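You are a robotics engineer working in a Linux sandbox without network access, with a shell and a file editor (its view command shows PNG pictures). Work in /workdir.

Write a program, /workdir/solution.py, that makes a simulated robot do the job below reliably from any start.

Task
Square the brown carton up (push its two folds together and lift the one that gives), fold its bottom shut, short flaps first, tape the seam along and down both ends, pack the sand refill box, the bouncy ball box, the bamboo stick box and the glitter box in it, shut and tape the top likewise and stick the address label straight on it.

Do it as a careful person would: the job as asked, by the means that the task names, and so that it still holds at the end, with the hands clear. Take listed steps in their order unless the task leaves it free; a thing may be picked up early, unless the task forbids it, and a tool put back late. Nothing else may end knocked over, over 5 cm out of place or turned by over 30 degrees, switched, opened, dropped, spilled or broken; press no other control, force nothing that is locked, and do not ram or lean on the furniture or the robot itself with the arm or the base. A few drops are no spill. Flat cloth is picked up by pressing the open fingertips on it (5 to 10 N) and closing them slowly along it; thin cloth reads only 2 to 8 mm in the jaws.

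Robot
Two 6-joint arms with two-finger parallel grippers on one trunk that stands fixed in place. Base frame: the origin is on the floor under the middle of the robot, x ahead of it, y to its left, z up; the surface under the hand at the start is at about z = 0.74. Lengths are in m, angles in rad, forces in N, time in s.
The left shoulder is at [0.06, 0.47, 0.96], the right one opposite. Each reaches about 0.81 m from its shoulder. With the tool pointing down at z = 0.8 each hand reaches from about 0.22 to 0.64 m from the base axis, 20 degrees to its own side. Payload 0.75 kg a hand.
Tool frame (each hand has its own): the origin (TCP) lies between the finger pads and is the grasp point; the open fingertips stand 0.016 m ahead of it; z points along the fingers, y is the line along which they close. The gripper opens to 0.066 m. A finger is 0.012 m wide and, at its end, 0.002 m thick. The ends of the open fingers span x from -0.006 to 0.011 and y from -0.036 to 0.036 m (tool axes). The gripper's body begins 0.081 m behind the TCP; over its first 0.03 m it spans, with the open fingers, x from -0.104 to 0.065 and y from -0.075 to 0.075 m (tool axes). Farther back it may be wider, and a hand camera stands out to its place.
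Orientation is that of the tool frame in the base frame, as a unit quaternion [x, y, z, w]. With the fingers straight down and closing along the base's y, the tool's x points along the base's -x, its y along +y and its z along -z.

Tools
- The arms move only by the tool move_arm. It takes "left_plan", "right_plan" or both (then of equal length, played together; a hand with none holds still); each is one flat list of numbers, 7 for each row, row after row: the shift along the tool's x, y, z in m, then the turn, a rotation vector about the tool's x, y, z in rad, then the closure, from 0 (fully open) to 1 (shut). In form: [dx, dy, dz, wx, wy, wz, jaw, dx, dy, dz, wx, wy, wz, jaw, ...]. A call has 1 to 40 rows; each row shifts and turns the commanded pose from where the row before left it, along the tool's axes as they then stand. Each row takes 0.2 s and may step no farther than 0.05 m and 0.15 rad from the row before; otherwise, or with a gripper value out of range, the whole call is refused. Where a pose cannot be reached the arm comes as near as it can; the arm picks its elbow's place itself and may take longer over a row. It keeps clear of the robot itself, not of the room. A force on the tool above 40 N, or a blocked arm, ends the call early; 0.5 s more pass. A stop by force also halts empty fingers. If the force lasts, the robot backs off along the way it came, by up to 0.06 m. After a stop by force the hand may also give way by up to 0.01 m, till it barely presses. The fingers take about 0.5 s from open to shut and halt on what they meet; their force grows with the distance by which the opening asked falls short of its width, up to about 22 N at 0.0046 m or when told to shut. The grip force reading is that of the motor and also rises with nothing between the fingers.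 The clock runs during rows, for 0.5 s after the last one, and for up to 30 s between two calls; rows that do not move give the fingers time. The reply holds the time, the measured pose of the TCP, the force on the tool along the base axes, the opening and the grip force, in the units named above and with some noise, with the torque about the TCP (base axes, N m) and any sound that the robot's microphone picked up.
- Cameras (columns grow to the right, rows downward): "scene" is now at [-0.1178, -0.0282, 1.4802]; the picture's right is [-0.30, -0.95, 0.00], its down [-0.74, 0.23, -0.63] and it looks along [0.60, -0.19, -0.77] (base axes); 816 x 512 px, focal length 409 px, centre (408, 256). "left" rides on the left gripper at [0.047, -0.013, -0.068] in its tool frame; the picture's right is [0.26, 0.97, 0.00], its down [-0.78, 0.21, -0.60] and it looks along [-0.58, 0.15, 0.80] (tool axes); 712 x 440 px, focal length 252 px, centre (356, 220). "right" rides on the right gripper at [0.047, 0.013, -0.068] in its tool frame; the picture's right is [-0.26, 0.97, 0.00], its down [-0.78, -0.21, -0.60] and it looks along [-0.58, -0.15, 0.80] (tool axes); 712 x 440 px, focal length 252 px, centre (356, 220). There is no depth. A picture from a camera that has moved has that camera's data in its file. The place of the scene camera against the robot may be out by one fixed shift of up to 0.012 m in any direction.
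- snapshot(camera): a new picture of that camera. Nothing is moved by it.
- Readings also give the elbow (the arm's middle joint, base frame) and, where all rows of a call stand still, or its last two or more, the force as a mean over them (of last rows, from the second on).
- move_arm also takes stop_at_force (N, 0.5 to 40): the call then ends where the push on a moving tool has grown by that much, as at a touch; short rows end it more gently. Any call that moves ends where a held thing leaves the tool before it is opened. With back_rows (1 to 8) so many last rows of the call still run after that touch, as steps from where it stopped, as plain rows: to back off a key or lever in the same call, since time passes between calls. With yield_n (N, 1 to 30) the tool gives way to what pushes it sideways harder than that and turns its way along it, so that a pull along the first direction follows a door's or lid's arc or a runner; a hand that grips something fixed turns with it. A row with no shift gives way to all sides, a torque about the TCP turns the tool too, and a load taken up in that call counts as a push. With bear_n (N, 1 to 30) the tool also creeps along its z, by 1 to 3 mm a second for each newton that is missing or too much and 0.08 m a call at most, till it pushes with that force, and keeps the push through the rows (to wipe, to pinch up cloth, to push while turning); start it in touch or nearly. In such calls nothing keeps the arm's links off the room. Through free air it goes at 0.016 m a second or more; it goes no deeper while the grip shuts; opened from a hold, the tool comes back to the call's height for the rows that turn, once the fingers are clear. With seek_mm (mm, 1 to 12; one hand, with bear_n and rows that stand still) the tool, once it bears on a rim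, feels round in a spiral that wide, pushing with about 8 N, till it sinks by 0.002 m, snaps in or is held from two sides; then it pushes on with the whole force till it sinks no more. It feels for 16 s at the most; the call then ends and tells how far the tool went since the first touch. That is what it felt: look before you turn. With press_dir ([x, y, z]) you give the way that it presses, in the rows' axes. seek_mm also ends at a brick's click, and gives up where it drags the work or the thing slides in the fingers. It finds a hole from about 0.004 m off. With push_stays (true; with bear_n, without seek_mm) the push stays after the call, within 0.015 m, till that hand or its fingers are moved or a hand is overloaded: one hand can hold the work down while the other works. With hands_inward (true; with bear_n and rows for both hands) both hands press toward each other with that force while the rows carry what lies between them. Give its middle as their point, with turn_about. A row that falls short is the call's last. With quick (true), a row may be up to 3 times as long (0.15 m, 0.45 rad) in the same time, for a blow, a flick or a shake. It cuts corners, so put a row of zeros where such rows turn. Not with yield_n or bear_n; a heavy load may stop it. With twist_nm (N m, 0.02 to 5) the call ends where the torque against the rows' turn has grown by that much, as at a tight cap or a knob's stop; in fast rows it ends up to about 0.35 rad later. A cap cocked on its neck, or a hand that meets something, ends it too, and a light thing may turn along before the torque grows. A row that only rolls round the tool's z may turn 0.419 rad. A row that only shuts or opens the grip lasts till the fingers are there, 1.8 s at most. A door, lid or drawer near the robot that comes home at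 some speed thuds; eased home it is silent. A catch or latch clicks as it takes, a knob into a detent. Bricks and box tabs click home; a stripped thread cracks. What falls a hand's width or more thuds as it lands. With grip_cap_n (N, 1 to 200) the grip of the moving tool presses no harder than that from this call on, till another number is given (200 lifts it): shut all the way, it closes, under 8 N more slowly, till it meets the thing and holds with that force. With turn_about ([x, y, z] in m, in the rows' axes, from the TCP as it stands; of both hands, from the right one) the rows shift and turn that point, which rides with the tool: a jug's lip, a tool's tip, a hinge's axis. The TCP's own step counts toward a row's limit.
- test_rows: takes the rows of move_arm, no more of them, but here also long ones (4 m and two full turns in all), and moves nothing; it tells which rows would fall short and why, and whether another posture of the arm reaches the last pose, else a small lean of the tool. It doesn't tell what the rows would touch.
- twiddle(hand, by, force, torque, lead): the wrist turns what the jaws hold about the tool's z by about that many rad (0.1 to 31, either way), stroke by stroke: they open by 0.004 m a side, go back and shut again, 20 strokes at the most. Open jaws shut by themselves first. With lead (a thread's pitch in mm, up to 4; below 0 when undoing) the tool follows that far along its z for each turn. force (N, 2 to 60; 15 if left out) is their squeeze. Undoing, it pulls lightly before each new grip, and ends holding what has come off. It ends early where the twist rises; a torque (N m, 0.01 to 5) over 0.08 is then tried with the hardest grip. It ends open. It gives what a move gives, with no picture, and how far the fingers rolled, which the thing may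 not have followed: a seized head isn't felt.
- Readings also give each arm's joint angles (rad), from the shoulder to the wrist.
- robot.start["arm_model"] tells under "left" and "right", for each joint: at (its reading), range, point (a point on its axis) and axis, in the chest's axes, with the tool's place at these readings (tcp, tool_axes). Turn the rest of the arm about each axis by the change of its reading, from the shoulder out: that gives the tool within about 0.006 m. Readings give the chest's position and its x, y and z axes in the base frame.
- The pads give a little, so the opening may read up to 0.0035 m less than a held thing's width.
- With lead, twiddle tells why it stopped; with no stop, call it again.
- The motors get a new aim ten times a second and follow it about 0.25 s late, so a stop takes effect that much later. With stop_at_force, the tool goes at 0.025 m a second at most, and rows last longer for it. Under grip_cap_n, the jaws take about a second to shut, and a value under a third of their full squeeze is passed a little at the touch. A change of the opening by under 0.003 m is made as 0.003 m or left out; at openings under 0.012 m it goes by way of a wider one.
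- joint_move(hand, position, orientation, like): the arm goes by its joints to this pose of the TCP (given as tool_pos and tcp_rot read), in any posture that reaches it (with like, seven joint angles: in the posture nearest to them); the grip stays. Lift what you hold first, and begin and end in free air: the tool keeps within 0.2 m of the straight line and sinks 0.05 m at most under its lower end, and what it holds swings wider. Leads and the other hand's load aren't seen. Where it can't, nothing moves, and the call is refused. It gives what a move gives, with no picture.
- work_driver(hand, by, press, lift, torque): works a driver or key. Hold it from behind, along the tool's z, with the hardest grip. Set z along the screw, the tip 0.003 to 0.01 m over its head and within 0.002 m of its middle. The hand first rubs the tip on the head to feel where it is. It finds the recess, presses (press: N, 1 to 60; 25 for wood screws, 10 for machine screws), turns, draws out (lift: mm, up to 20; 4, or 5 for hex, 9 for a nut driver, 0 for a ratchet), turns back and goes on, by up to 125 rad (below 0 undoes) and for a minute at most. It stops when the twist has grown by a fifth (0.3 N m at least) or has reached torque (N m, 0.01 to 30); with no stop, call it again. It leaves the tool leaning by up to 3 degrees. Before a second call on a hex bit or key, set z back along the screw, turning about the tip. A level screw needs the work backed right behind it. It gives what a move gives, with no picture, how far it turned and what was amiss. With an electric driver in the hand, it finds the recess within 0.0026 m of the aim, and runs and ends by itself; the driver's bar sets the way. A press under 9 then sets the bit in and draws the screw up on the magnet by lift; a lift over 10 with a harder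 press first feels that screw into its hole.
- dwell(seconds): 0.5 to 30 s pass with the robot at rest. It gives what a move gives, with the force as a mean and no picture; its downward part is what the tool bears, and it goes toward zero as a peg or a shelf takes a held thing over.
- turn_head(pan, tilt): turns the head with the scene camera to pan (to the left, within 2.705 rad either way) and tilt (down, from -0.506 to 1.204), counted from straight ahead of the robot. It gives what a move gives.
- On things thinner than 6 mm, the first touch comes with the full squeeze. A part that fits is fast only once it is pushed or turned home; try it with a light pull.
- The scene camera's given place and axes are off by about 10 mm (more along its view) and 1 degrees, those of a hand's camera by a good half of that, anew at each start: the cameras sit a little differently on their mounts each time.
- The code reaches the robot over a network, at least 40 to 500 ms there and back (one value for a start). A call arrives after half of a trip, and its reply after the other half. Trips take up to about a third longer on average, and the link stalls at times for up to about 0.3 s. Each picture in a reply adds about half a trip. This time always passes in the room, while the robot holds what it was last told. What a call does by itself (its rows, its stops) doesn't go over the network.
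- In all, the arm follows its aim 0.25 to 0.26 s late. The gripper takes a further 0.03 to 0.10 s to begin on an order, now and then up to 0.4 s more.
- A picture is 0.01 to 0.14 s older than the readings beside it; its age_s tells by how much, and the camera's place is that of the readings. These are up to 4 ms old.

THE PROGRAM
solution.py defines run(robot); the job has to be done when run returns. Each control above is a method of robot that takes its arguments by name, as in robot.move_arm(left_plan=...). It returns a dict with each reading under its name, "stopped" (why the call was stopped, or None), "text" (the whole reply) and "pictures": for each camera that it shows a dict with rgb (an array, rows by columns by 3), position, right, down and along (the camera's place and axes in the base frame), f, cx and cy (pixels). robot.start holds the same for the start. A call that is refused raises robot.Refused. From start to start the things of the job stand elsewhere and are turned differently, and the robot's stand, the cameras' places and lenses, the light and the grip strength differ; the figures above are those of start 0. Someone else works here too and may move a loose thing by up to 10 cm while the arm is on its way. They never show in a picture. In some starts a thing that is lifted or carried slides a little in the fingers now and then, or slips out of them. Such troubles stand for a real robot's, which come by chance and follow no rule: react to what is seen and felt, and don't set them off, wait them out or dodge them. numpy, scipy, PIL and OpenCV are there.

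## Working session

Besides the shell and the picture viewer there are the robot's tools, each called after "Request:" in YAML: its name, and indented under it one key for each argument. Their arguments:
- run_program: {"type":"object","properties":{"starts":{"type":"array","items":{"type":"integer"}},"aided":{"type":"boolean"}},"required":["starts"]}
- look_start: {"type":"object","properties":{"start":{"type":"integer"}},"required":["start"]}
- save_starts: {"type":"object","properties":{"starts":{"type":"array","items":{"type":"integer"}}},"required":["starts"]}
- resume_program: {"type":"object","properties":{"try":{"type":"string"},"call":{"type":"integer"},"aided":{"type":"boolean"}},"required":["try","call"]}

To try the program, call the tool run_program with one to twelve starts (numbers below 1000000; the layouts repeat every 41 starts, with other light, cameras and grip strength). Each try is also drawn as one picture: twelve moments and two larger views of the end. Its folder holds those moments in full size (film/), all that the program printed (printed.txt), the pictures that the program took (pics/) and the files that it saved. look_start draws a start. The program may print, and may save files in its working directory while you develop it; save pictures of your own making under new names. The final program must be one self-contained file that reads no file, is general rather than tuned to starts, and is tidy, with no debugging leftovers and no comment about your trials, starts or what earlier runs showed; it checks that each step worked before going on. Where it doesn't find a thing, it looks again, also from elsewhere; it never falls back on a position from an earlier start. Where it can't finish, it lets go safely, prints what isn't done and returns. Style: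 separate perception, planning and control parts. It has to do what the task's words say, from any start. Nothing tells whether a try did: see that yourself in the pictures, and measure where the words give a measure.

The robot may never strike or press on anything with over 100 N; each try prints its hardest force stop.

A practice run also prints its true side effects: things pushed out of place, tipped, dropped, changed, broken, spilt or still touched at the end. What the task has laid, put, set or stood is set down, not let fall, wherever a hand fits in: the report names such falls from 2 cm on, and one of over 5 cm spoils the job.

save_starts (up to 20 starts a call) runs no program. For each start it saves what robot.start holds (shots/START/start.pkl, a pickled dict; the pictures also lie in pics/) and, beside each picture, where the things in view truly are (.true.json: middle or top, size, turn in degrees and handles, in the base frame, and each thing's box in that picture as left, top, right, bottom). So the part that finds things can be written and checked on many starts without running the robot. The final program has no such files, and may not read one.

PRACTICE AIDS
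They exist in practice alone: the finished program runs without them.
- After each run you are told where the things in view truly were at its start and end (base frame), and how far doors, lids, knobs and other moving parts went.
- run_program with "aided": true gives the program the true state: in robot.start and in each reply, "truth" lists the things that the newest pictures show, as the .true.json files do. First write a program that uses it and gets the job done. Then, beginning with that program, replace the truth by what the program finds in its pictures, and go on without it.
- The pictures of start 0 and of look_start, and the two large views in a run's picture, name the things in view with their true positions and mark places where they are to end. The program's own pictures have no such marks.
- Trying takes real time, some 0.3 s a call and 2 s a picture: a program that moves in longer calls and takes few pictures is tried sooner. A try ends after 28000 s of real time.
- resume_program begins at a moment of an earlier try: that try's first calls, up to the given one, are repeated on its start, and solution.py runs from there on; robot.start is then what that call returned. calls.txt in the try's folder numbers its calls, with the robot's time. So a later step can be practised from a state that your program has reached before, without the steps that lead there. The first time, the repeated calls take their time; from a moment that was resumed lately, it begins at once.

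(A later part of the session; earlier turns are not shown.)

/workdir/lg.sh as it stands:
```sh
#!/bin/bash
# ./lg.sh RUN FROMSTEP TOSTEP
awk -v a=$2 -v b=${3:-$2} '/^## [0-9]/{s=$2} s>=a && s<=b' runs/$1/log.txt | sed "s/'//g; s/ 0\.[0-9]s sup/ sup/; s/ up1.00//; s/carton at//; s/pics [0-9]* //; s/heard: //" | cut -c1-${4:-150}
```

Request:
run_program:
  starts: [0,1,2,3,4,5,6,7,8,9,10,11]
  aided: true

```text
start 0: the program ran to its end; ended at 983 s after 599 calls; force stops 3, the hardest at 40 N; side effects: none; picture: runs/073_start0/film.png
truly, at the start (base frame, m): brown carton middle [0.472, -0.15, 0.742], turned -95.0 degrees; sand refill box middle [0.314, 0.079, 0.758], turned 177.0 degrees; brown carton inside top [0.428, -0.147, 0.813], turned -95.0 degrees; bouncy ball box middle [0.431, 0.139, 0.757], turned 160.0 degrees; bamboo stick box middle [0.293, -0.119, 0.755], turned 155.0 degrees; glitter box middle [0.464, 0.027, 0.756], turned -107.0 degrees; address label middle [0.57, 0.09, 0.815], turned -80.0 degrees; brown carton left bottom flap middle [0.392, -0.113, 0.748], turned to 0.0 degrees (shut 90.0, open 0.0); brown carton front bottom flap middle [0.386, -0.143, 0.742], turned to 0.0 degrees (shut 90.0, open 0.0); label feeder middle [0.596, 0.095, 0.777], turned -80.0 degrees; brown carton back bottom flap middle [0.374, -0.283, 0.751], turned to 0.0 degrees (shut 90.0, open 0.0); brown carton left wall middle [0.474, -0.12, 0.748], turned to 2.0 degrees (shut 90.0, open 0.0); brown carton back wall middle [0.46, -0.29, 0.751], turned to 178.0 degrees (shut 90.0, open 0.0); brown carton left top flap middle [0.557, -0.127, 0.748], turned to 0.0 degrees (shut 90.0, open 0.0); brown carton front top flap middle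 [0.558, -0.157, 0.742], turned to 0.0 degrees (shut 90.0, open 0.0); brown carton back top flap middle [0.546, -0.297, 0.751], turned to 0.0 degrees (shut 90.0, open 0.0)
truly, at the end (base frame, m): brown carton middle [0.431, -0.081, 0.792], turned -52.0 degrees; address label middle [0.57, 0.09, 0.815], turned -80.0 degrees; brown carton right top flap middle [0.415, -0.178, 0.839], turned to 90.0 degrees (shut 90.0, open 0.0); brown carton back top flap middle [0.347, -0.148, 0.843], turned to 90.0 degrees (shut 90.0, open 0.0); brown carton right wall middle [0.437, -0.206, 0.792], turned to 89.0 degrees (shut 90.0, open 0.0); red tape gun middle [0.455, -0.493, 0.769], turned 12.0 degrees; brown carton front top flap middle [0.403, -0.102, 0.843], turned to 90.3 degrees (shut 90.0, open 0.0)
truly, parts that move: brown carton left bottom flap turns from 90 (shut) to 0 (open) degrees: 0 at the start, 0 to 124.6 on the way, 89.7 at the end; brown carton front bottom flap turns from 90 (shut) to 0 (open) degrees: 0 at the start, -2.9 to 90.3 on the way, 90 at the end; brown carton back bottom flap turns from 90 (shut) to 0 (open) degrees: 0 at the start, -1.2 to 90.4 on the way, 90 at the end; brown carton left wall turns from 90 (shut) to 0 (open) degrees: 2 at the start, 2 to 135 on the way, 89 at the end; brown carton back wall turns from 90 (shut) to 0 (open) degrees: 178 at the start, 45 to 178 on the way, 91 at the end; brown carton left top flap turns from 90 (shut) to 0 (open) degrees: 0 at the start, -0.3 to 109 on the way, 90 at the end; brown carton front top flap turns from 90 (shut) to 0 (open) degrees: 0 at the start, -53.9 to 90.4 on the way, 90.3 at the end; brown carton back top flap turns from 90 (shut) to 0 (open) degrees: 0 at the start, -41.4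 to 90.3 on the way, 90 at the end

start 1: the program ran to its end; ended at 1093 s after 645 calls; force stops 0; side effects: none; picture: runs/073_start1/film.png
truly, at the start (base frame, m): brown carton middle [0.392, -0.042, 0.742], turned 16.0 degrees; sand refill box middle [0.378, 0.294, 0.758], turned -153.0 degrees; brown carton inside top [0.405, -0.085, 0.813], turned 16.0 degrees; bouncy ball box middle [0.498, 0.274, 0.757], turned 30.0 degrees; bamboo stick box middle [0.333, 0.202, 0.755], turned -85.0 degrees; glitter box middle [0.5, 0.183, 0.756], turned -91.0 degrees; address label middle [0.611, 0.226, 0.815], turned -83.0 degrees; brown carton left wall middle [0.363, -0.051, 0.748], turned to 2.0 degrees (shut 90.0, open 0.0); brown carton left bottom flap middle [0.386, -0.13, 0.748], turned to 0.0 degrees (shut 90.0, open 0.0); brown carton left top flap middle [0.341, 0.029, 0.748], turned to 0.0 degrees (shut 90.0, open 0.0); brown carton front bottom flap middle [0.416, -0.125, 0.742], turned to 0.0 degrees (shut 90.0, open 0.0); brown carton front top flap middle [0.369, 0.041, 0.742], turned to 0.0 degrees (shut 90.0, open 0.0); brown carton back wall middle [0.527, -0.004, 0.751], turned to 178.0 degrees (shut 90.0, open 0.0); brown carton back bottom flap middle [0.551, -0.087, 0.751], turned to 0.0 degrees (shut 90.0, open 0.0); brown carton back top flap middle [0.503, 0.079, 0.751], turned to 0.0 degrees (shut 90.0, open 0.0); label feeder middle [0.637, 0.229, 0.777], turned -83.0 degrees
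truly, at the end (base frame, m): brown carton middle [0.419, -0.073, 0.792], turned -50.0 degrees; address label middle [0.611, 0.226, 0.815], turned -83.0 degrees; yellow face cloth middle [0.511, -0.625, 0.755], its own corners [[0.469, -0.623, 0.742], [0.468, -0.734, 0.745], [0.561, -0.734, 0.743], [0.6, -0.589, 0.743]], 47% lying open; red tape gun middle [0.472, -0.376, 0.769], turned -18.0 degrees
truly, parts that move: brown carton left wall turns from 90 (shut) to 0 (open) degrees: 2 at the start, 2 to 135 on the way, 88.8 at the end; brown carton left bottom flap turns from 90 (shut) to 0 (open) degrees: 0 at the start, 0 to 124.3 on the way, 89.7 at the end; brown carton left top flap turns from 90 (shut) to 0 (open) degrees: 0 at the start, -0.1 to 105.2 on the way, 90 at the end; brown carton front bottom flap turns from 90 (shut) to 0 (open) degrees: 0 at the start, -2.6 to 90.3 on the way, 89.9 at the end; brown carton front top flap turns from 90 (shut) to 0 (open) degrees: 0 at the start, -54 to 90.4 on the way, 90.3 at the end; brown carton back wall turns from 90 (shut) to 0 (open) degrees: 178 at the start, 45 to 178 on the way, 91.2 at the end; brown carton back bottom flap turns from 90 (shut) to 0 (open) degrees: 0 at the start, -0.3 to 90.4 on the way, 89.9 at the end; brown carton back top flap turns from 90 (shut) to 0 (open) degrees: 0 at the start, -29.8 to 90.3 on the way, 90.1 at the end

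start 2: the program ran to its end; ended at 1006 s after 626 calls; force stops 2, the hardest at 40 N; side effects: none; picture: runs/073_start2/film.png
truly, at the start (base frame, m): brown carton middle [0.412, -0.105, 0.742], turned -88.0 degrees; sand refill box middle [0.318, 0.062, 0.758], turned -174.0 degrees; brown carton inside top [0.367, -0.106, 0.813], turned -88.0 degrees; bouncy ball box middle [0.434, 0.172, 0.757], turned -14.0 degrees; bamboo stick box middle [0.302, 0.164, 0.755], turned -118.0 degrees; glitter box middle [0.577, -0.014, 0.756], turned 128.0 degrees; address label middle [0.59, 0.136, 0.815], turned -58.0 degrees; brown carton left bottom flap middle [0.328, -0.078, 0.748], turned to 0.0 degrees (shut 90.0, open 0.0); brown carton front bottom flap middle [0.325, -0.108, 0.742], turned to 0.0 degrees (shut 90.0, open 0.0); brown carton back bottom flap middle [0.331, -0.248, 0.751], turned to 0.0 degrees (shut 90.0, open 0.0); brown carton left wall middle [0.41, -0.074, 0.748], turned to 2.0 degrees (shut 90.0, open 0.0); brown carton back wall middle [0.418, -0.244, 0.751], turned to 178.0 degrees (shut 90.0, open 0.0); brown carton left top flap middle [0.493, -0.071, 0.748], turned to 0.0 degrees (shut 90.0, open 0.0); label feeder middle [0.612, 0.149, 0.777], turned -58.0 degrees; brown carton front top flap middle [0.498, -0.101, 0.742], turned to 0.0 degrees (shut 90.0, open 0.0); brown carton back top flap middle [0.504, -0.241, 0.751], turned to 0.0 degrees (shut 90.0, open 0.0)
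truly, at the end (base frame, m): brown carton middle [0.427, -0.081, 0.792], turned -55.0 degrees; address label middle [0.59, 0.136, 0.815], turned -58.0 degrees; brown carton right top flap middle [0.406, -0.177, 0.839], turned to 90.0 degrees (shut 90.0, open 0.0); red tape gun middle [0.434, -0.432, 0.769], turned 20.0 degrees; brown carton back top flap middle [0.34, -0.144, 0.843], turned to 90.0 degrees (shut 90.0, open 0.0); brown carton right wall middle [0.427, -0.206, 0.792], turned to 89.0 degrees (shut 90.0, open 0.0); brown carton front top flap middle [0.398, -0.101, 0.843], turned to 90.3 degrees (shut 90.0, open 0.0)
truly, parts that move: brown carton left bottom flap turns from 90 (shut) to 0 (open) degrees: 0 at the start, 0 to 122.4 on the way, 89.7 at the end; brown carton front bottom flap turns from 90 (shut) to 0 (open) degrees: 0 at the start, -2.8 to 90.3 on the way, 90 at the end; brown carton back bottom flap turns from 90 (shut) to 0 (open) degrees: 0 at the start, -0.6 to 90.4 on the way, 90 at the end; brown carton left wall turns from 90 (shut) to 0 (open) degrees: 2 at the start, 2 to 135 on the way, 89 at the end; brown carton back wall turns from 90 (shut) to 0 (open) degrees: 178 at the start, 45 to 178 on the way, 91 at the end; brown carton left top flap turns from 90 (shut) to 0 (open) degrees: 0 at the start, -1 to 107.7 on the way, 90 at the end; brown carton front top flap turns from 90 (shut) to 0 (open) degrees: 0 at the start, -53.3 to 90.4 on the way, 90.3 at the end; brown carton back top flap turns from 90 (shut) to 0 (open) degrees: 0 at the start, -40 to 90.3 on the way, 90 at the end

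start 3: the program ran to its end; ended at 1005 s after 579 calls; force stops 1, the hardest at 40 N; side effects: none; picture: runs/073_start3/film.png
truly, at the start (base frame, m): brown carton middle [0.465, -0.118, 0.742], turned -118.0 degrees; sand refill box middle [0.334, 0.191, 0.758], turned -73.0 degrees; brown carton inside top [0.426, -0.096, 0.813], turned -118.0 degrees; bouncy ball box middle [0.458, 0.201, 0.757], turned -157.0 degrees; bamboo stick box middle [0.327, 0.046, 0.755], turned 81.0 degrees; glitter box middle [0.479, 0.1, 0.756], turned 173.0 degrees; address label middle [0.617, 0.138, 0.815], turned -96.0 degrees; brown carton back bottom flap middle [0.323, -0.2, 0.751], turned to 0.0 degrees (shut 90.0, open 0.0); brown carton front bottom flap middle [0.389, -0.077, 0.742], turned to 0.0 degrees (shut 90.0, open 0.0); brown carton left bottom flap middle [0.407, -0.052, 0.748], turned to 0.0 degrees (shut 90.0, open 0.0); brown carton back wall middle [0.399, -0.241, 0.751], turned to 178.0 degrees (shut 90.0, open 0.0); label feeder middle [0.643, 0.135, 0.777], turned -96.0 degrees; brown carton left wall middle [0.48, -0.091, 0.748], turned to 2.0 degrees (shut 90.0, open 0.0); brown carton left top flap middle [0.552, -0.13, 0.748], turned to 0.0 degrees (shut 90.0, open 0.0); brown carton back top flap middle [0.475, -0.282, 0.751], turned to 0.0 degrees (shut 90.0, open 0.0); brown carton front top flap middle [0.541, -0.158, 0.742], turned to 0.0 degrees (shut 90.0, open 0.0)
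truly, at the end (base frame, m): brown carton middle [0.428, -0.073, 0.792], turned -55.0 degrees; address label middle [0.617, 0.138, 0.815], turned -96.0 degrees
truly, parts that move: brown carton back bottom flap turns from 90 (shut) to 0 (open) degrees: 0 at the start, -1.5 to 90.4 on the way, 90 at the end; brown carton front bottom flap turns from 90 (shut) to 0 (open) degrees: 0 at the start, -3.1 to 90.3 on the way, 90 at the end; brown carton left bottom flap turns from 90 (shut) to 0 (open) degrees: 0 at the start, 0 to 123.4 on the way, 89.7 at the end; brown carton back wall turns from 90 (shut) to 0 (open) degrees: 178 at the start, 45 to 178 on the way, 90.9 at the end; brown carton left wall turns from 90 (shut) to 0 (open) degrees: 2 at the start, 2 to 135 on the way, 89.1 at the end; brown carton left top flap turns from 90 (shut) to 0 (open) degrees: 0 at the start, -0.1 to 105.9 on the way, 90 at the end; brown carton back top flap turns from 90 (shut) to 0 (open) degrees: 0 at the start, -42.6 to 90.3 on the way, 90 at the end; brown carton front top flap turns from 90 (shut) to 0 (open) degrees: 0 at the start, -53.4 to 90.4 on the way, 90.3 at the end

start 4: the program ran to its end; ended at 1148 s after 622 calls; force stops 3, the hardest at 40 N; side effects: none; picture: runs/073_start4/film.png
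truly, at the start (base frame, m): brown carton middle [0.392, -0.168, 0.742], turned -101.0 degrees; sand refill box middle [0.477, 0.022, 0.758], turned 1.0 degrees; brown carton inside top [0.348, -0.159, 0.813], turned -101.0 degrees; bouncy ball box middle [0.354, 0.134, 0.757], turned -152.0 degrees; bamboo stick box middle [0.383, 0.006, 0.755], turned -83.0 degrees; glitter box middle [0.613, -0.169, 0.756], turned -64.0 degrees; address label middle [0.627, 0.107, 0.815], turned -113.0 degrees; brown carton left wall middle [0.398, -0.139, 0.748], turned to 2.0 degrees (shut 90.0, open 0.0); brown carton back wall middle [0.365, -0.305, 0.751], turned to 178.0 degrees (shut 90.0, open 0.0); brown carton left bottom flap middle [0.317, -0.123, 0.748], turned to 0.0 degrees (shut 90.0, open 0.0); brown carton front bottom flap middle [0.308, -0.151, 0.742], turned to 0.0 degrees (shut 90.0, open 0.0); brown carton back bottom flap middle [0.28, -0.289, 0.751], turned to 0.0 degrees (shut 90.0, open 0.0); brown carton left top flap middle [0.479, -0.155, 0.748], turned to 0.0 degrees (shut 90.0, open 0.0); brown carton front top flap middle [0.477, -0.185, 0.742], turned to 0.0 degrees (shut 90.0, open 0.0); brown carton back top flap middle [0.45, -0.322, 0.751], turned to 0.0 degrees (shut 90.0, open 0.0); label feeder middle [0.651, 0.097, 0.777], turned -113.0 degrees
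truly, at the end (base frame, m): brown carton middle [0.444, -0.079, 0.792], turned -52.0 degrees; address label middle [0.627, 0.107, 0.815], turned -113.0 degrees; red tape gun middle [0.494, -0.553, 0.769], turned -33.0 degrees
truly, parts that move: brown carton left wall turns from 90 (shut) to 0 (open) degrees: 2 at the start, 2 to 135 on the way, 89 at the end; brown carton back wall turns from 90 (shut) to 0 (open) degrees: 178 at the start, 45 to 178 on the way, 91 at the end; brown carton left bottom flap turns from 90 (shut) to 0 (open) degrees: 0 at the start, 0 to 122.7 on the way, 89.7 at the end; brown carton front bottom flap turns from 90 (shut) to 0 (open) degrees: 0 at the start, -4.3 to 90.3 on the way, 90 at the end; brown carton back bottom flap turns from 90 (shut) to 0 (open) degrees: 0 at the start, -1 to 90.4 on the way, 90 at the end; brown carton left top flap turns from 90 (shut) to 0 (open) degrees: 0 at the start, 0 to 108.2 on the way, 90 at the end; brown carton front top flap turns from 90 (shut) to 0 (open) degrees: 0 at the start, -54 to 90.4 on the way, 90.3 at the end; brown carton back top flap turns from 90 (shut) to 0 (open) degrees: 0 at the start, -44 to 90.3 on the way, 90 at the end

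start 5: the program ran to its end; ended at 1232 s after 634 calls; force stops 0; side effects: none; picture: runs/073_start5/film.png
truly, at the start (base frame, m): sand refill box middle [0.356, 0.199, 0.758], turned -84.0 degrees; brown carton inside top [0.422, -0.098, 0.813], turned -90.0 degrees; bouncy ball box middle [0.48, 0.163, 0.757], turned -62.0 degrees; bamboo stick box middle [0.339, 0.077, 0.755], turned -88.0 degrees; glitter box middle [0.504, 0.064, 0.756], turned 82.0 degrees; address label middle [0.656, 0.109, 0.815], turned -90.0 degrees; brown carton back bottom flap middle [0.379, -0.238, 0.751], turned to 0.0 degrees (shut 90.0, open 0.0); brown carton front bottom flap middle [0.38, -0.098, 0.742], turned to 0.0 degrees (shut 90.0, open 0.0); brown carton left bottom flap middle [0.384, -0.068, 0.748], turned to 0.0 degrees (shut 90.0, open 0.0); brown carton back wall middle [0.465, -0.239, 0.751], turned to 178.0 degrees (shut 90.0, open 0.0); brown carton left wall middle [0.466, -0.069, 0.748], turned to 2.0 degrees (shut 90.0, open 0.0); brown carton back top flap middle [0.551, -0.239, 0.751], turned to 0.0 degrees (shut 90.0, open 0.0); brown carton front top flap middle [0.552, -0.099, 0.742], turned to 0.0 degrees (shut 90.0, open 0.0); brown carton left top flap middle [0.549, -0.069, 0.748], turned to 0.0 degrees (shut 90.0, open 0.0); red tape gun middle [0.443, -0.426, 0.769], turned 16.0 degrees; label feeder middle [0.682, 0.109, 0.777], turned -90.0 degrees
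truly, at the end (base frame, m): brown carton middle [0.41, -0.068, 0.792], turned -52.0 degrees; address label middle [0.656, 0.109, 0.815], turned -90.0 degrees; brown carton right top flap middle [0.395, -0.166, 0.839], turned to 90.0 degrees (shut 90.0, open 0.0); red tape gun middle [0.441, -0.421, 0.769], turned 23.0 degrees; brown carton right wall middle [0.418, -0.194, 0.792], turned to 88.5 degrees (shut 90.0, open 0.0); brown carton back top flap middle [0.327, -0.138, 0.843], turned to 90.1 degrees (shut 90.0, open 0.0); brown carton front top flap middle [0.382, -0.09, 0.843], turned to 90.3 degrees (shut 90.0, open 0.0)
truly, parts that move: brown carton back bottom flap turns from 90 (shut) to 0 (open) degrees: 0 at the start, 0 to 90.4 on the way, 90 at the end; brown carton front bottom flap turns from 90 (shut) to 0 (open) degrees: 0 at the start, -2.6 to 90.3 on the way, 90 at the end; brown carton left bottom flap turns from 90 (shut) to 0 (open) degrees: 0 at the start, 0 to 120.5 on the way, 89.7 at the end; brown carton back wall turns from 90 (shut) to 0 (open) degrees: 178 at the start, 45 to 178 on the way, 91.5 at the end; brown carton left wall turns from 90 (shut) to 0 (open) degrees: 2 at the start, 2 to 135 on the way, 88.5 at the end; brown carton back top flap turns from 90 (shut) to 0 (open) degrees: 0 at the start, -41.6 to 90.3 on the way, 90.1 at the end; brown carton front top flap turns from 90 (shut) to 0 (open) degrees: 0 at the start, -53.7 to 90.4 on the way, 90.3 at the end; brown carton left top flap turns from 90 (shut) to 0 (open) degrees: 0 at the start, 0 to 110.3 on the way, 90 at the end

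start 6: the program ran to its end; ended at 1435 s after 805 calls; force stops 0; side effects: none; picture: runs/073_start6/film.png
truly, at the start (base frame, m): brown carton middle [0.508, -0.162, 0.742], turned -88.0 degrees; sand refill box middle [0.405, 0.146, 0.758], turned -143.0 degrees; brown carton inside top [0.463, -0.163, 0.813], turned -88.0 degrees; bouncy ball box middle [0.545, 0.09, 0.757], turned -88.0 degrees; bamboo stick box middle [0.374, -0.023, 0.755], turned -46.0 degrees; glitter box middle [0.51, 0.006, 0.756], turned -175.0 degrees; address label middle [0.641, 0.109, 0.815], turned -92.0 degrees; brown carton left bottom flap middle [0.425, -0.134, 0.748], turned to 0.0 degrees (shut 90.0, open 0.0); brown carton front bottom flap middle [0.422, -0.164, 0.742], turned to 0.0 degrees (shut 90.0, open 0.0); brown carton left wall middle [0.507, -0.132, 0.748], turned to 2.0 degrees (shut 90.0, open 0.0); brown carton back bottom flap middle [0.425, -0.304, 0.751], turned to 0.0 degrees (shut 90.0, open 0.0); brown carton back wall middle [0.512, -0.302, 0.751], turned to 178.0 degrees (shut 90.0, open 0.0); brown carton left top flap middle [0.59, -0.13, 0.748], turned to 0.0 degrees (shut 90.0, open 0.0); brown carton front top flap middle [0.594, -0.16, 0.742], turned to 0.0 degrees (shut 90.0, open 0.0); brown carton back top flap middle [0.598, -0.3, 0.751], turned to 0.0 degrees (shut 90.0, open 0.0); label feeder middle [0.667, 0.108, 0.777], turned -92.0 degrees
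truly, at the end (base frame, m): brown carton middle [0.441, -0.071, 0.792], turned -53.0 degrees; address label middle [0.641, 0.109, 0.815], turned -92.0 degrees; brown carton right top flap middle [0.424, -0.17, 0.839], turned to 90.0 degrees (shut 90.0, open 0.0); red tape gun middle [0.512, -0.473, 0.769], turned 21.0 degrees; brown carton back top flap middle [0.359, -0.14, 0.843], turned to 90.1 degrees (shut 90.0, open 0.0); brown carton right wall middle [0.447, -0.198, 0.792], turned to 87.3 degrees (shut 90.0, open 0.0); brown carton front top flap middle [0.413, -0.092, 0.843], turned to 90.3 degrees (shut 90.0, open 0.0); brown carton back wall middle [0.33, -0.162, 0.792], turned to 92.7 degrees (shut 90.0, open 0.0)
truly, parts that move: brown carton left bottom flap turns from 90 (shut) to 0 (open) degrees: 0 at the start, 0 to 120.3 on the way, 89.7 at the end; brown carton front bottom flap turns from 90 (shut) to 0 (open) degrees: 0 at the start, -7.7 to 90.3 on the way, 90 at the end; brown carton left wall turns from 90 (shut) to 0 (open) degrees: 2 at the start, 2 to 135 on the way, 87.3 at the end; brown carton back bottom flap turns from 90 (shut) to 0 (open) degrees: 0 at the start, -2.9 to 90.4 on the way, 90 at the end; brown carton back wall turns from 90 (shut) to 0 (open) degrees: 178 at the start, 45 to 178 on the way, 92.7 at the end; brown carton left top flap turns from 90 (shut) to 0 (open) degrees: 0 at the start, -0.6 to 110.3 on the way, 90 at the end; brown carton front top flap turns from 90 (shut) to 0 (open) degrees: 0 at the start, -52.9 to 90.4 on the way, 90.3 at the end; brown carton back top flap turns from 90 (shut) to 0 (open) degrees: 0 at the start, -40.3 to 90.4 on the way, 90.1 at the end

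start 7: the program ran to its end; ended at 1051 s after 606 calls; force stops 2, the hardest at 40 N; side effects: none; picture: runs/073_start7/film.png
truly, at the start (base frame, m): brown carton middle [0.414, -0.139, 0.742], turned -73.0 degrees; sand refill box middle [0.34, 0.21, 0.758], turned -100.0 degrees; brown carton inside top [0.371, -0.152, 0.813], turned -73.0 degrees; bouncy ball box middle [0.451, 0.21, 0.757], turned 15.0 degrees; bamboo stick box middle [0.344, 0.036, 0.755], turned -107.0 degrees; glitter box middle [0.508, 0.102, 0.756], turned -149.0 degrees; address label middle [0.63, 0.12, 0.815], turned -74.0 degrees; brown carton left bottom flap middle [0.326, -0.134, 0.748], turned to 0.0 degrees (shut 90.0, open 0.0); brown carton front bottom flap middle [0.331, -0.164, 0.742], turned to 0.0 degrees (shut 90.0, open 0.0); brown carton left wall middle [0.405, -0.11, 0.748], turned to 2.0 degrees (shut 90.0, open 0.0); brown carton back bottom flap middle [0.371, -0.298, 0.751], turned to 0.0 degrees (shut 90.0, open 0.0); label feeder middle [0.655, 0.127, 0.777], turned -74.0 degrees; brown carton back wall middle [0.454, -0.273, 0.751], turned to 178.0 degrees (shut 90.0, open 0.0); brown carton left top flap middle [0.484, -0.086, 0.748], turned to 0.0 degrees (shut 90.0, open 0.0); brown carton front top flap middle [0.496, -0.114, 0.742], turned to 0.0 degrees (shut 90.0, open 0.0); brown carton back top flap middle [0.537, -0.248, 0.751], turned to 0.0 degrees (shut 90.0, open 0.0)
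truly, at the end (base frame, m): brown carton middle [0.435, -0.075, 0.792], turned -53.0 degrees; address label middle [0.63, 0.12, 0.815], turned -74.0 degrees; red tape gun middle [0.491, -0.495, 0.769], turned -27.0 degrees; yellow face cloth middle [0.511, -0.724, 0.755], its own corners [[0.469, -0.723, 0.742], [0.468, -0.834, 0.745], [0.561, -0.834, 0.743], [0.6, -0.688, 0.743]], 47% lying open
truly, parts that move: brown carton left bottom flap turns from 90 (shut) to 0 (open) degrees: 0 at the start, 0 to 124.1 on the way, 89.7 at the end; brown carton front bottom flap turns from 90 (shut) to 0 (open) degrees: 0 at the start, -3.1 to 90.3 on the way, 90 at the end; brown carton left wall turns from 90 (shut) to 0 (open) degrees: 2 at the start, 2 to 135 on the way, 89.2 at the end; brown carton back bottom flap turns from 90 (shut) to 0 (open) degrees: 0 at the start, -0.7 to 90.4 on the way, 90 at the end; brown carton back wall turns from 90 (shut) to 0 (open) degrees: 178 at the start, 45 to 178 on the way, 90.8 at the end; brown carton left top flap turns from 90 (shut) to 0 (open) degrees: 0 at the start, 0 to 107.7 on the way, 90 at the end; brown carton front top flap turns from 90 (shut) to 0 (open) degrees: 0 at the start, -54 to 90.4 on the way, 90.3 at the end; brown carton back top flap turns from 90 (shut) to 0 (open) degrees: 0 at the start, -44.3 to 90.3 on the way, 89.9 at the end

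start 8: the program ran to its end; ended at 560 s after 382 calls; force stops 4, the hardest at 52 N; side effects: order sand is still touched; order sticks is still touched; order balls is still touched; order glitter is still touched; picture: runs/073_start8/film.png
truly, at the start (base frame, m): brown carton middle [0.318, -0.297, 0.742], turned -97.0 degrees; sand refill box middle [0.298, 0.033, 0.758], turned -78.0 degrees; brown carton inside top [0.273, -0.291, 0.813], turned -97.0 degrees; bouncy ball box middle [0.427, -0.006, 0.757], turned -13.0 degrees; bamboo stick box middle [0.33, -0.124, 0.755], turned 115.0 degrees; glitter box middle [0.431, -0.127, 0.756], turned -60.0 degrees; address label middle [0.532, -0.019, 0.815], turned -89.0 degrees; brown carton back top flap middle [0.385, -0.447, 0.751], turned to 0.0 degrees (shut 90.0, open 0.0); brown carton back wall middle [0.3, -0.436, 0.751], turned to 178.0 degrees (shut 90.0, open 0.0); brown carton front top flap middle [0.403, -0.308, 0.742], turned to 0.0 degrees (shut 90.0, open 0.0); brown carton left top flap middle [0.403, -0.278, 0.748], turned to 0.0 degrees (shut 90.0, open 0.0); brown carton left wall middle [0.322, -0.267, 0.748], turned to 2.0 degrees (shut 90.0, open 0.0); brown carton back bottom flap middle [0.214, -0.425, 0.751], turned to 0.0 degrees (shut 90.0, open 0.0); brown carton front bottom flap middle [0.232, -0.286, 0.742], turned to 0.0 degrees (shut 90.0, open 0.0); brown carton left bottom flap middle [0.24, -0.256, 0.748], turned to 0.0 degrees (shut 90.0, open 0.0); label feeder middle [0.558, -0.018, 0.777], turned -89.0 degrees
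truly, at the end (base frame, m): brown carton middle [0.449, -0.07, 0.792], turned -76.0 degrees; sand refill box middle [-0.018, -0.055, 0.851], turned -90.0 degrees; bouncy ball box middle [0.077, 0.032, 0.85], turned 89.0 degrees; bamboo stick box middle [0.084, -0.059, 0.848], turned 89.0 degrees; glitter box middle [-0.017, 0.032, 0.849], turned -90.0 degrees; address label middle [0.532, -0.019, 0.815], turned -89.0 degrees; brown carton right top flap middle [0.404, -0.187, 0.875], turned to 0.0 degrees (shut 90.0, open 0.0); brown carton back top flap middle [0.311, -0.105, 0.879], turned to 1.4 degrees (shut 90.0, open 0.0); brown carton front top flap middle [0.45, -0.07, 0.879], turned to -1.3 degrees (shut 90.0, open 0.0); brown carton right wall middle [0.404, -0.187, 0.792], turned to 89.3 degrees (shut 90.0, open 0.0); brown carton back wall middle [0.31, -0.105, 0.792], turned to 90.7 degrees (shut 90.0, open 0.0); brown carton left top flap middle [0.356, 0.011, 0.875], turned to 0.0 degrees (shut 90.0, open 0.0); brown carton right bottom flap middle [0.395, -0.152, 0.745], turned to 89.7 degrees (shut 90.0, open 0.0)
truly, parts that move: brown carton back top flap turns from 90 (shut) to 0 (open) degrees: 0 at the start, 0 to 3.2 on the way, 1.4 at the end; brown carton back wall turns from 90 (shut) to 0 (open) degrees: 178 at the start, 45 to 178 on the way, 90.7 at the end; brown carton front top flap turns from 90 (shut) to 0 (open) degrees: 0 at the start, -1.3 to 2.5 on the way, -1.3 at the end; brown carton left top flap turns from 90 (shut) to 0 (open) degrees: 0 at the start, 0 to 0 on the way, 0 at the end; brown carton left wall turns from 90 (shut) to 0 (open) degrees: 2 at the start, 2 to 135 on the way, 89.3 at the end; brown carton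 back bottom flap turns from 90 (shut) to 0 (open) degrees: 0 at the start, -1.5 to 90.4 on the way, 90 at the end; brown carton front bottom flap turns from 90 (shut) to 0 (open) degrees: 0 at the start, -3 to 90.3 on the way, 90.1 at the end; brown carton left bottom flap turns from 90 (shut) to 0 (open) degrees: 0 at the start, 0 to 125.2 on the way, 89.7 at the end

start 9: the program ran to its end; ended at 454 s after 298 calls; force stops 0; side effects: order sand is still touched; order sticks is still touched; order balls is still touched; order glitter is still touched; picture: runs/073_start9/film.png
truly, at the start (base frame, m): brown carton middle [0.427, -0.214, 0.742], turned -87.0 degrees; sand refill box middle [0.324, 0.079, 0.758], turned 62.0 degrees; brown carton inside top [0.382, -0.216, 0.813], turned -87.0 degrees; bouncy ball box middle [0.476, 0.055, 0.757], turned -156.0 degrees; bamboo stick box middle [0.352, -0.017, 0.755], turned -86.0 degrees; glitter box middle [0.529, -0.057, 0.756], turned -83.0 degrees; address label middle [0.575, 0.072, 0.815], turned -83.0 degrees; brown carton back bottom flap middle [0.347, -0.357, 0.751], turned to 0.0 degrees (shut 90.0, open 0.0); brown carton back wall middle [0.433, -0.353, 0.751], turned to 178.0 degrees (shut 90.0, open 0.0); brown carton front bottom flap middle [0.34, -0.217, 0.742], turned to 0.0 degrees (shut 90.0, open 0.0); brown carton left bottom flap middle [0.343, -0.187, 0.748], turned to 0.0 degrees (shut 90.0, open 0.0); brown carton left wall middle [0.425, -0.184, 0.748], turned to 2.0 degrees (shut 90.0, open 0.0); brown carton back top flap middle [0.519, -0.35, 0.751], turned to 0.0 degrees (shut 90.0, open 0.0); brown carton front top flap middle [0.513, -0.21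, 0.742], turned to 0.0 degrees (shut 90.0, open 0.0); brown carton left top flap middle [0.508, -0.18, 0.748], turned to 0.0 degrees (shut 90.0, open 0.0); label feeder middle [0.601, 0.075, 0.777], turned -83.0 degrees
truly, at the end (base frame, m): brown carton middle [0.328, -0.161, 0.861], turned -49.0 degrees; sand refill box middle [-0.012, -0.062, 0.851], turned -90.0 degrees; brown carton inside top [0.382, -0.114, 0.906], turned -49.0 degrees; bouncy ball box middle [0.083, 0.03, 0.85], turned 91.0 degrees; bamboo stick box middle [-0.015, 0.033, 0.848], turned 91.0 degrees; glitter box middle [0.084, -0.056, 0.849], turned 91.0 degrees; address label middle [0.575, 0.072, 0.815], turned -83.0 degrees; brown carton front bottom flap middle [0.349, -0.143, 0.935], turned to 50.6 degrees (shut 90.0, open 0.0); brown carton right bottom flap middle [0.425, -0.163, 0.91], turned to 87.2 degrees (shut 90.0, open 0.0); brown carton back bottom flap middle [0.42, -0.079, 0.941], turned to 35.4 degrees (shut 90.0, open 0.0); brown carton right wall middle [0.449, -0.19, 0.861], turned to 90.4 degrees (shut 90.0, open 0.0)
truly, parts that move: brown carton back bottom flap turns from 90 (shut) to 0 (open) degrees: 0 at the start, -1.9 to 66 on the way, 35.4 at the end; brown carton back wall turns from 90 (shut) to 0 (open) degrees: 178 at the start, 45 to 178 on the way, 89.6 at the end; brown carton front bottom flap turns from 90 (shut) to 0 (open) degrees: 0 at the start, -3.1 to 90 on the way, 50.6 at the end; brown carton left bottom flap turns from 90 (shut) to 0 (open) degrees: 0 at the start, 0 to 123.9 on the way, 86.4 at the end; brown carton left wall turns from 90 (shut) to 0 (open) degrees: 2 at the start, 2 to 135 on the way, 90.4 at the end; brown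 carton back top flap turns from 90 (shut) to 0 (open) degrees: 0 at the start, 0 to 4.5 on the way, 4.5 at the end; brown carton front top flap turns from 90 (shut) to 0 (open) degrees: 0 at the start, 0 to 2.5 on the way, 1.5 at the end; brown carton left top flap turns from 90 (shut) to 0 (open) degrees: 0 at the start, 0 to 0 on the way, -0 at the end

start 10: the program ran to its end; ended at 469 s after 277 calls; force stops 0; side effects: order gun is still touched; order sand is still touched; order sticks is still touched; order balls is still touched; order glitter is still touched; picture: runs/073_start10/film.png
truly, at the start (base frame, m): sand refill box middle [0.327, 0.162, 0.758], turned 3.0 degrees; brown carton inside top [0.448, -0.141, 0.813], turned -107.0 degrees; bouncy ball box middle [0.437, 0.146, 0.757], turned 90.0 degrees; bamboo stick box middle [0.381, 0.035, 0.755], turned 144.0 degrees; glitter box middle [0.542, 0.095, 0.756], turned 154.0 degrees; address label middle [0.647, 0.15, 0.815], turned -75.0 degrees; brown carton left bottom flap middle [0.42, -0.101, 0.748], turned to 0.0 degrees (shut 90.0, open 0.0); brown carton front bottom flap middle [0.408, -0.129, 0.742], turned to 0.0 degrees (shut 90.0, open 0.0); brown carton back bottom flap middle [0.366, -0.263, 0.751], turned to 0.0 degrees (shut 90.0, open 0.0); brown carton left wall middle [0.499, -0.126, 0.748], turned to 2.0 degrees (shut 90.0, open 0.0); brown carton back wall middle [0.449, -0.288, 0.751], turned to 178.0 degrees (shut 90.0, open 0.0); label feeder middle [0.673, 0.157, 0.777], turned -75.0 degrees
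truly, at the end (base frame, m): brown carton middle [0.323, -0.166, 0.861], turned -47.0 degrees; sand refill box middle [-0.016, -0.053, 0.851], turned -90.0 degrees; brown carton inside top [0.376, -0.117, 0.906], turned -47.0 degrees; bouncy ball box middle [-0.016, 0.037, 0.85], turned -91.0 degrees; bamboo stick box middle [0.083, -0.055, 0.848], turned 90.0 degrees; glitter box middle [0.083, 0.033, 0.849], turned -91.0 degrees; address label middle [0.647, 0.15, 0.815], turned -75.0 degrees; red tape gun middle [0.284, -0.654, 1.065], turned -147.0 degrees; yellow face cloth middle [0.511, -0.725, 0.755], its own corners [[0.469, -0.723, 0.742], [0.468, -0.834, 0.745], [0.561, -0.834, 0.743], [0.6, -0.689, 0.743]], 47% lying open; brown carton left wall middle [0.307, -0.043, 0.861], turned to 89.2 degrees (shut 90.0, open 0.0); brown carton left bottom flap middle [0.331, -0.069, 0.908], turned to 90.0 degrees (shut 90.0, open 0.0)
truly, parts that move: brown carton left bottom flap turns from 90 (shut) to 0 (open) degrees: 0 at the start, 0 to 125.1 on the way, 90 at the end; brown carton front bottom flap turns from 90 (shut) to 0 (open) degrees: 0 at the start, -2.6 to 90.3 on the way, 90.2 at the end; brown carton back bottom flap turns from 90 (shut) to 0 (open) degrees: 0 at the start, -1 to 90.4 on the way, 90.3 at the end; brown carton left wall turns from 90 (shut) to 0 (open) degrees: 2 at the start, 2 to 135 on the way, 89.2 at the end; brown carton back wall turns from 90 (shut) to 0 (open) degrees: 178 at the start, 45 to 178 on the way, 90.8 at the end; brown carton back top flap turns from 90 (shut) to 0 (open) degrees: 0 at the start, 0 to 0.8 on the way, 0.2 at the end; brown carton left top flap turns from 90 (shut) to 0 (open) degrees: 0 at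 the start, 0 to 0 on the way, -0 at the end; brown carton front top flap turns from 90 (shut) to 0 (open) degrees: 0 at the start, 0 to 2.3 on the way, 1.7 at the end

start 11: the program ran to its end; ended at 1101 s after 683 calls; force stops 7, the hardest at 40 N; side effects: none; picture: runs/073_start11/film.png
truly, at the start (base frame, m): brown carton middle [0.477, -0.047, 0.742], turned -88.0 degrees; sand refill box middle [0.393, 0.251, 0.758], turned 100.0 degrees; brown carton inside top [0.432, -0.049, 0.813], turned -88.0 degrees; bouncy ball box middle [0.497, 0.252, 0.757], turned -80.0 degrees; bamboo stick box middle [0.359, 0.143, 0.755], turned 106.0 degrees; glitter box middle [0.451, 0.13, 0.756], turned 13.0 degrees; address label middle [0.611, 0.2, 0.815], turned -111.0 degrees; brown carton front bottom flap middle [0.39, -0.05, 0.742], turned to 0.0 degrees (shut 90.0, open 0.0); brown carton back bottom flap middle [0.395, -0.19, 0.751], turned to 0.0 degrees (shut 90.0, open 0.0); brown carton left bottom flap middle [0.393, -0.02, 0.748], turned to 0.0 degrees (shut 90.0, open 0.0); brown carton left wall middle [0.476, -0.017, 0.748], turned to 2.0 degrees (shut 90.0, open 0.0); brown carton back wall middle [0.481, -0.187, 0.751], turned to 178.0 degrees (shut 90.0, open 0.0); label feeder middle [0.635, 0.191, 0.777], turned -111.0 degrees; brown carton left top flap middle [0.558, -0.014, 0.748], turned to 0.0 degrees (shut 90.0, open 0.0); brown carton front top flap middle [0.563, -0.044, 0.742], turned to 0.0 degrees (shut 90.0, open 0.0); brown carton back top flap middle [0.567, -0.184, 0.751], turned to 0.0 degrees (shut 90.0, open 0.0)
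truly, at the end (base frame, m): brown carton middle [0.431, -0.071, 0.792], turned -54.0 degrees; address label middle [0.611, 0.2, 0.815], turned -111.0 degrees; yellow face cloth middle [0.511, -0.675, 0.755], its own corners [[0.469, -0.673, 0.742], [0.468, -0.784, 0.745], [0.561, -0.784, 0.743], [0.6, -0.639, 0.743]], 47% lying open
truly, parts that move: brown carton front bottom flap turns from 90 (shut) to 0 (open) degrees: 0 at the start, -2.6 to 90.3 on the way, 90 at the end; brown carton back bottom flap turns from 90 (shut) to 0 (open) degrees: 0 at the start, -0.8 to 90.4 on the way, 90 at the end; brown carton left bottom flap turns from 90 (shut) to 0 (open) degrees: 0 at the start, 0 to 122.9 on the way, 89.7 at the end; brown carton left wall turns from 90 (shut) to 0 (open) degrees: 2 at the start, 2 to 135 on the way, 89.4 at the end; brown carton back wall turns from 90 (shut) to 0 (open) degrees: 178 at the start, 45 to 178 on the way, 90.6 at the end; brown carton left top flap turns from 90 (shut) to 0 (open) degrees: 0 at the start, -0.5 to 108.5 on the way, 90 at the end; brown carton front top flap turns from 90 (shut) to 0 (open) degrees: 0 at the start, -53.6 to 90.4 on the way, 90.3 at the end; brown carton back top flap turns from 90 (shut) to 0 (open) degrees: 0 at the start, -43.7 to 90.3 on the way, 90 at the end
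```

```bash
cd /workdir; for s in 0 1 2 3 4 5 6 7 8 9 10 11; do echo "=== $s"; grep -E "TROUBLE|BAD|STOP|## (15|done)" runs/073_start$s/log.txt | cut -c1-210 | grep -v "label is not on" | head -14; done
```

```text
=== 0
!! TROUBLE t69 make room the sand refill box is not in sight ['move_box:1886', 'box:2616', 'box:870', 'followed:2585', 'followed:847']
   t220.7 STOP stopped in row 5 (right hand): the held thing left the tool; the commanded pose is now the measured one
   t617.3 STOP stopped in row 5 (left hand): the force on the tool passed its limit at 40 N (the readings are from after the 
!! TROUBLE t732 tape the top the tape gun has slipped in the fingers []
   t828.9 STOP stopped in row 3 (right hand): the force on the tool passed its limit at 40 N (the readings are from after the
   t837.5 STOP stopped in row 3 (right hand): the force on the tool passed its limit at 40 N (the readings are from after the
!! TROUBLE t847 tape the top the tape does not hold in one strip []
!! TROUBLE t955 tape the top the tape does not hold in one strip []
=== 1
   t236.5 STOP stopped in row 10 (right hand): the held thing left the tool; the commanded pose is now the measured one
!! TROUBLE t846 tape the top the tape does not hold in one strip []
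!! TROUBLE t957 tape the top the tape does not hold in one strip []
!! TROUBLE t1069 tape the top the tape does not hold in one strip []
=== 2
   t141.1 STOP stopped in row 7 (right hand): the held thing left the tool; the commanded pose is now the measured one
   t221.8 STOP stopped in row 10 (right hand): the held thing left the tool; the commanded pose is now the measured one
   t757.6 STOP stopped in row 3 (right hand): the force on the tool passed its limit at 40 N (the readings are from after the
   t766.1 STOP stopped in row 3 (right hand): the force on the tool passed its limit at 40 N (the readings are from after the
!! TROUBLE t775 tape the top the tape does not hold in one strip []
!! TROUBLE t880 tape the top the tape does not hold in one strip []
!! TROUBLE t981 tape the top the tape does not hold in one strip []
=== 3
   t796.4 STOP stopped in row 3 (right hand): the force on the tool passed its limit at 40 N (the readings are from after the
!! TROUBLE t812 tape the top the tape does not hold in one strip []
!! TROUBLE t926 tape the top the tape does not hold in one strip []
!! TROUBLE t977 tape the top the tape gun has slipped in the fingers []
=== 4
   t861.5 STOP stopped in row 3 (right hand): the force on the tool passed its limit at 40 N (the readings are from after the
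   t871.3 STOP stopped in row 3 (right hand): the force on the tool passed its limit at 40 N (the readings are from after the
!! TROUBLE t882 tape the top the tape does not hold in one strip []
!! TROUBLE t999 tape the top the tape does not hold in one strip []
   t1109.4 STOP stopped in row 4 (right hand): the force on the tool passed its limit at 40 N (the readings are from after the
!! TROUBLE t1120 tape the top the tape does not hold in one strip []
=== 5
   t252.0 STOP stopped in row 8 (right hand): the held thing left the tool; the commanded pose is now the measured one
   t253.1 STOP stopped (right hand): the held thing left the tool; the commanded pose is now the measured one
!! TROUBLE t948 tape the top the tape does not hold in one strip []
!! TROUBLE t1077 tape the top the tape does not hold in one strip []
!! TROUBLE t1202 tape the top the tape does not hold in one strip []
=== 6
   t259.0 STOP stopped in row 10 (right hand): the held thing left the tool; the commanded pose is now the measured one
t473 sl 0.3s sup0.76 carton at[396 -114 861] yaw141 up1.00 th87 fl[90 90 90 90] err [-4 0 -1]0.4 th-1 [-4 -20 -0 0] BAD
!! TROUBLE t473 tape the bottom the tape does not hold in one strip []
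t589 sl 0.3s sup0.78 carton at[396 -113 861] yaw141 up1.00 th87 fl[90 90 90 90] err [-4 1 -1]0.4 th-1 [-3 -21 -0 4] BAD
!! TROUBLE t589 tape the bottom the tape does not hold in one strip []
!! TROUBLE t1167 tape the top the tape does not hold in one strip []
!! TROUBLE t1285 tape the top the tape does not hold in one strip []
!! TROUBLE t1406 tape the top the tape does not hold in one strip []
=== 7
   t220.1 STOP stopped in row 10 (right hand): the held thing left the tool; the commanded pose is now the measured one
   t786.8 STOP stopped in row 3 (right hand): the force on the tool passed its limit at 40 N (the readings are from after the
   t796.0 STOP stopped in row 3 (right hand): the force on the tool passed its limit at 40 N (the readings are from after the
!! TROUBLE t806 tape the top the tape does not hold in one strip []
!! TROUBLE t915 tape the top the tape does not hold in one strip []
!! TROUBLE t1025 tape the top the tape does not hold in one strip []
=== 8
   t164.2 STOP stopped in row 6 (right hand): the force on the tool passed its limit at 40 N (the readings are from after the
   t172.9 STOP stopped in row 3 (right hand): the force on the tool passed its limit at 45 N (the readings are from after the
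   t181.7 STOP stopped in row 3 (right hand): the force on the tool passed its limit at 52 N (the readings are from after the
   t209.5 STOP stopped in row 2 (right hand): the force on the tool passed its limit at 51 N (the readings are from after the
   t231.6 STOP stopped in row 10 (right hand): the held thing left the tool; the commanded pose is now the measured one
!! TROUBLE t484 turn the carton over the carton does not turn over []
!! TROUBLE t517 turn the carton over the carton does not turn over []
!! TROUBLE t551 turn the carton over the carton does not turn over []
=== 9
   t342.8 STOP stopped in row 8 (right hand): the held thing left the tool; the commanded pose is now the measured one
!! TROUBLE t351 tape the bottom the tape gun has slipped in the fingers []
!! TROUBLE t386 tape the bottom the tape gun has slipped in the fingers []
!! TROUBLE t429 tape the bottom the tape gun has slipped in the fingers []
=== 10
   t231.3 STOP stopped in row 10 (right hand): the held thing left the tool; the commanded pose is now the measured one
!! TROUBLE t445 put the tape gun back the right hand cannot work at [ 0.48 -0.5   0.82] ['put_gun_back:2265', 'reach:1852', 'begin:1744']
!! TROUBLE t455 put the tape gun back the right hand cannot work at [ 0.48 -0.5   0.82] ['put_gun_back:2265', 'reach:1852', 'begin:1744']
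!! TROUBLE t461 put the tape gun back the right hand cannot work at [ 0.48 -0.5   0.82] ['put_gun_back:2265', 'reach:1852', 'begin:1744']
=== 11
t185 slr 1.0s sup0.43 carton at[383 -108 778] yaw82 up-0.00 th2 fl[0 0 0 0] err [9 1 -19]2.5 th15 [0 0 0 0] BAD
   t189.2 STOP stopped in row 3 (right hand): the force on the tool passed its limit at 40 N (the readings are from after the
   t192.5 STOP stopped in row 5 (right hand): the force on the tool passed its limit at 40 N (the readings are from after the
   t195.8 STOP stopped in row 5 (right hand): the force on the tool passed its limit at 40 N (the readings are from after the
t217 slr 1.0s sup0.44 carton at[407 -79 777] yaw85 up0.00 th2 fl[0 0 0 0] err [8 2 -19]2.7 th15 [-0 0 0 -0] BAD
   t221.7 STOP stopped in row 3 (right hand): the force on the tool passed its limit at 40 N (the readings are from after the
   t225.3 STOP stopped in row 6 (right hand): the force on the tool passed its limit at 40 N (the readings are from after the
   t228.7 STOP stopped in row 5 (right hand): the force on the tool passed its limit at 40 N (the readings are from after the
   t287.5 STOP stopped in row 10 (right hand): the held thing left the tool; the commanded pose is now the measured one
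   t845.1 STOP stopped in row 3 (right hand): the force on the tool passed its limit at 40 N (the readings are from after the
!! TROUBLE t860 tape the top the tape does not hold in one strip []
!! TROUBLE t967 tape the top the tape does not hold in one strip []
!! TROUBLE t1076 tape the top the tape does not hold in one strip []
```

```bash
cd /workdir; ./lg.sh 073_start3 15 16 230 | head -40
```

```text
(no output)
```

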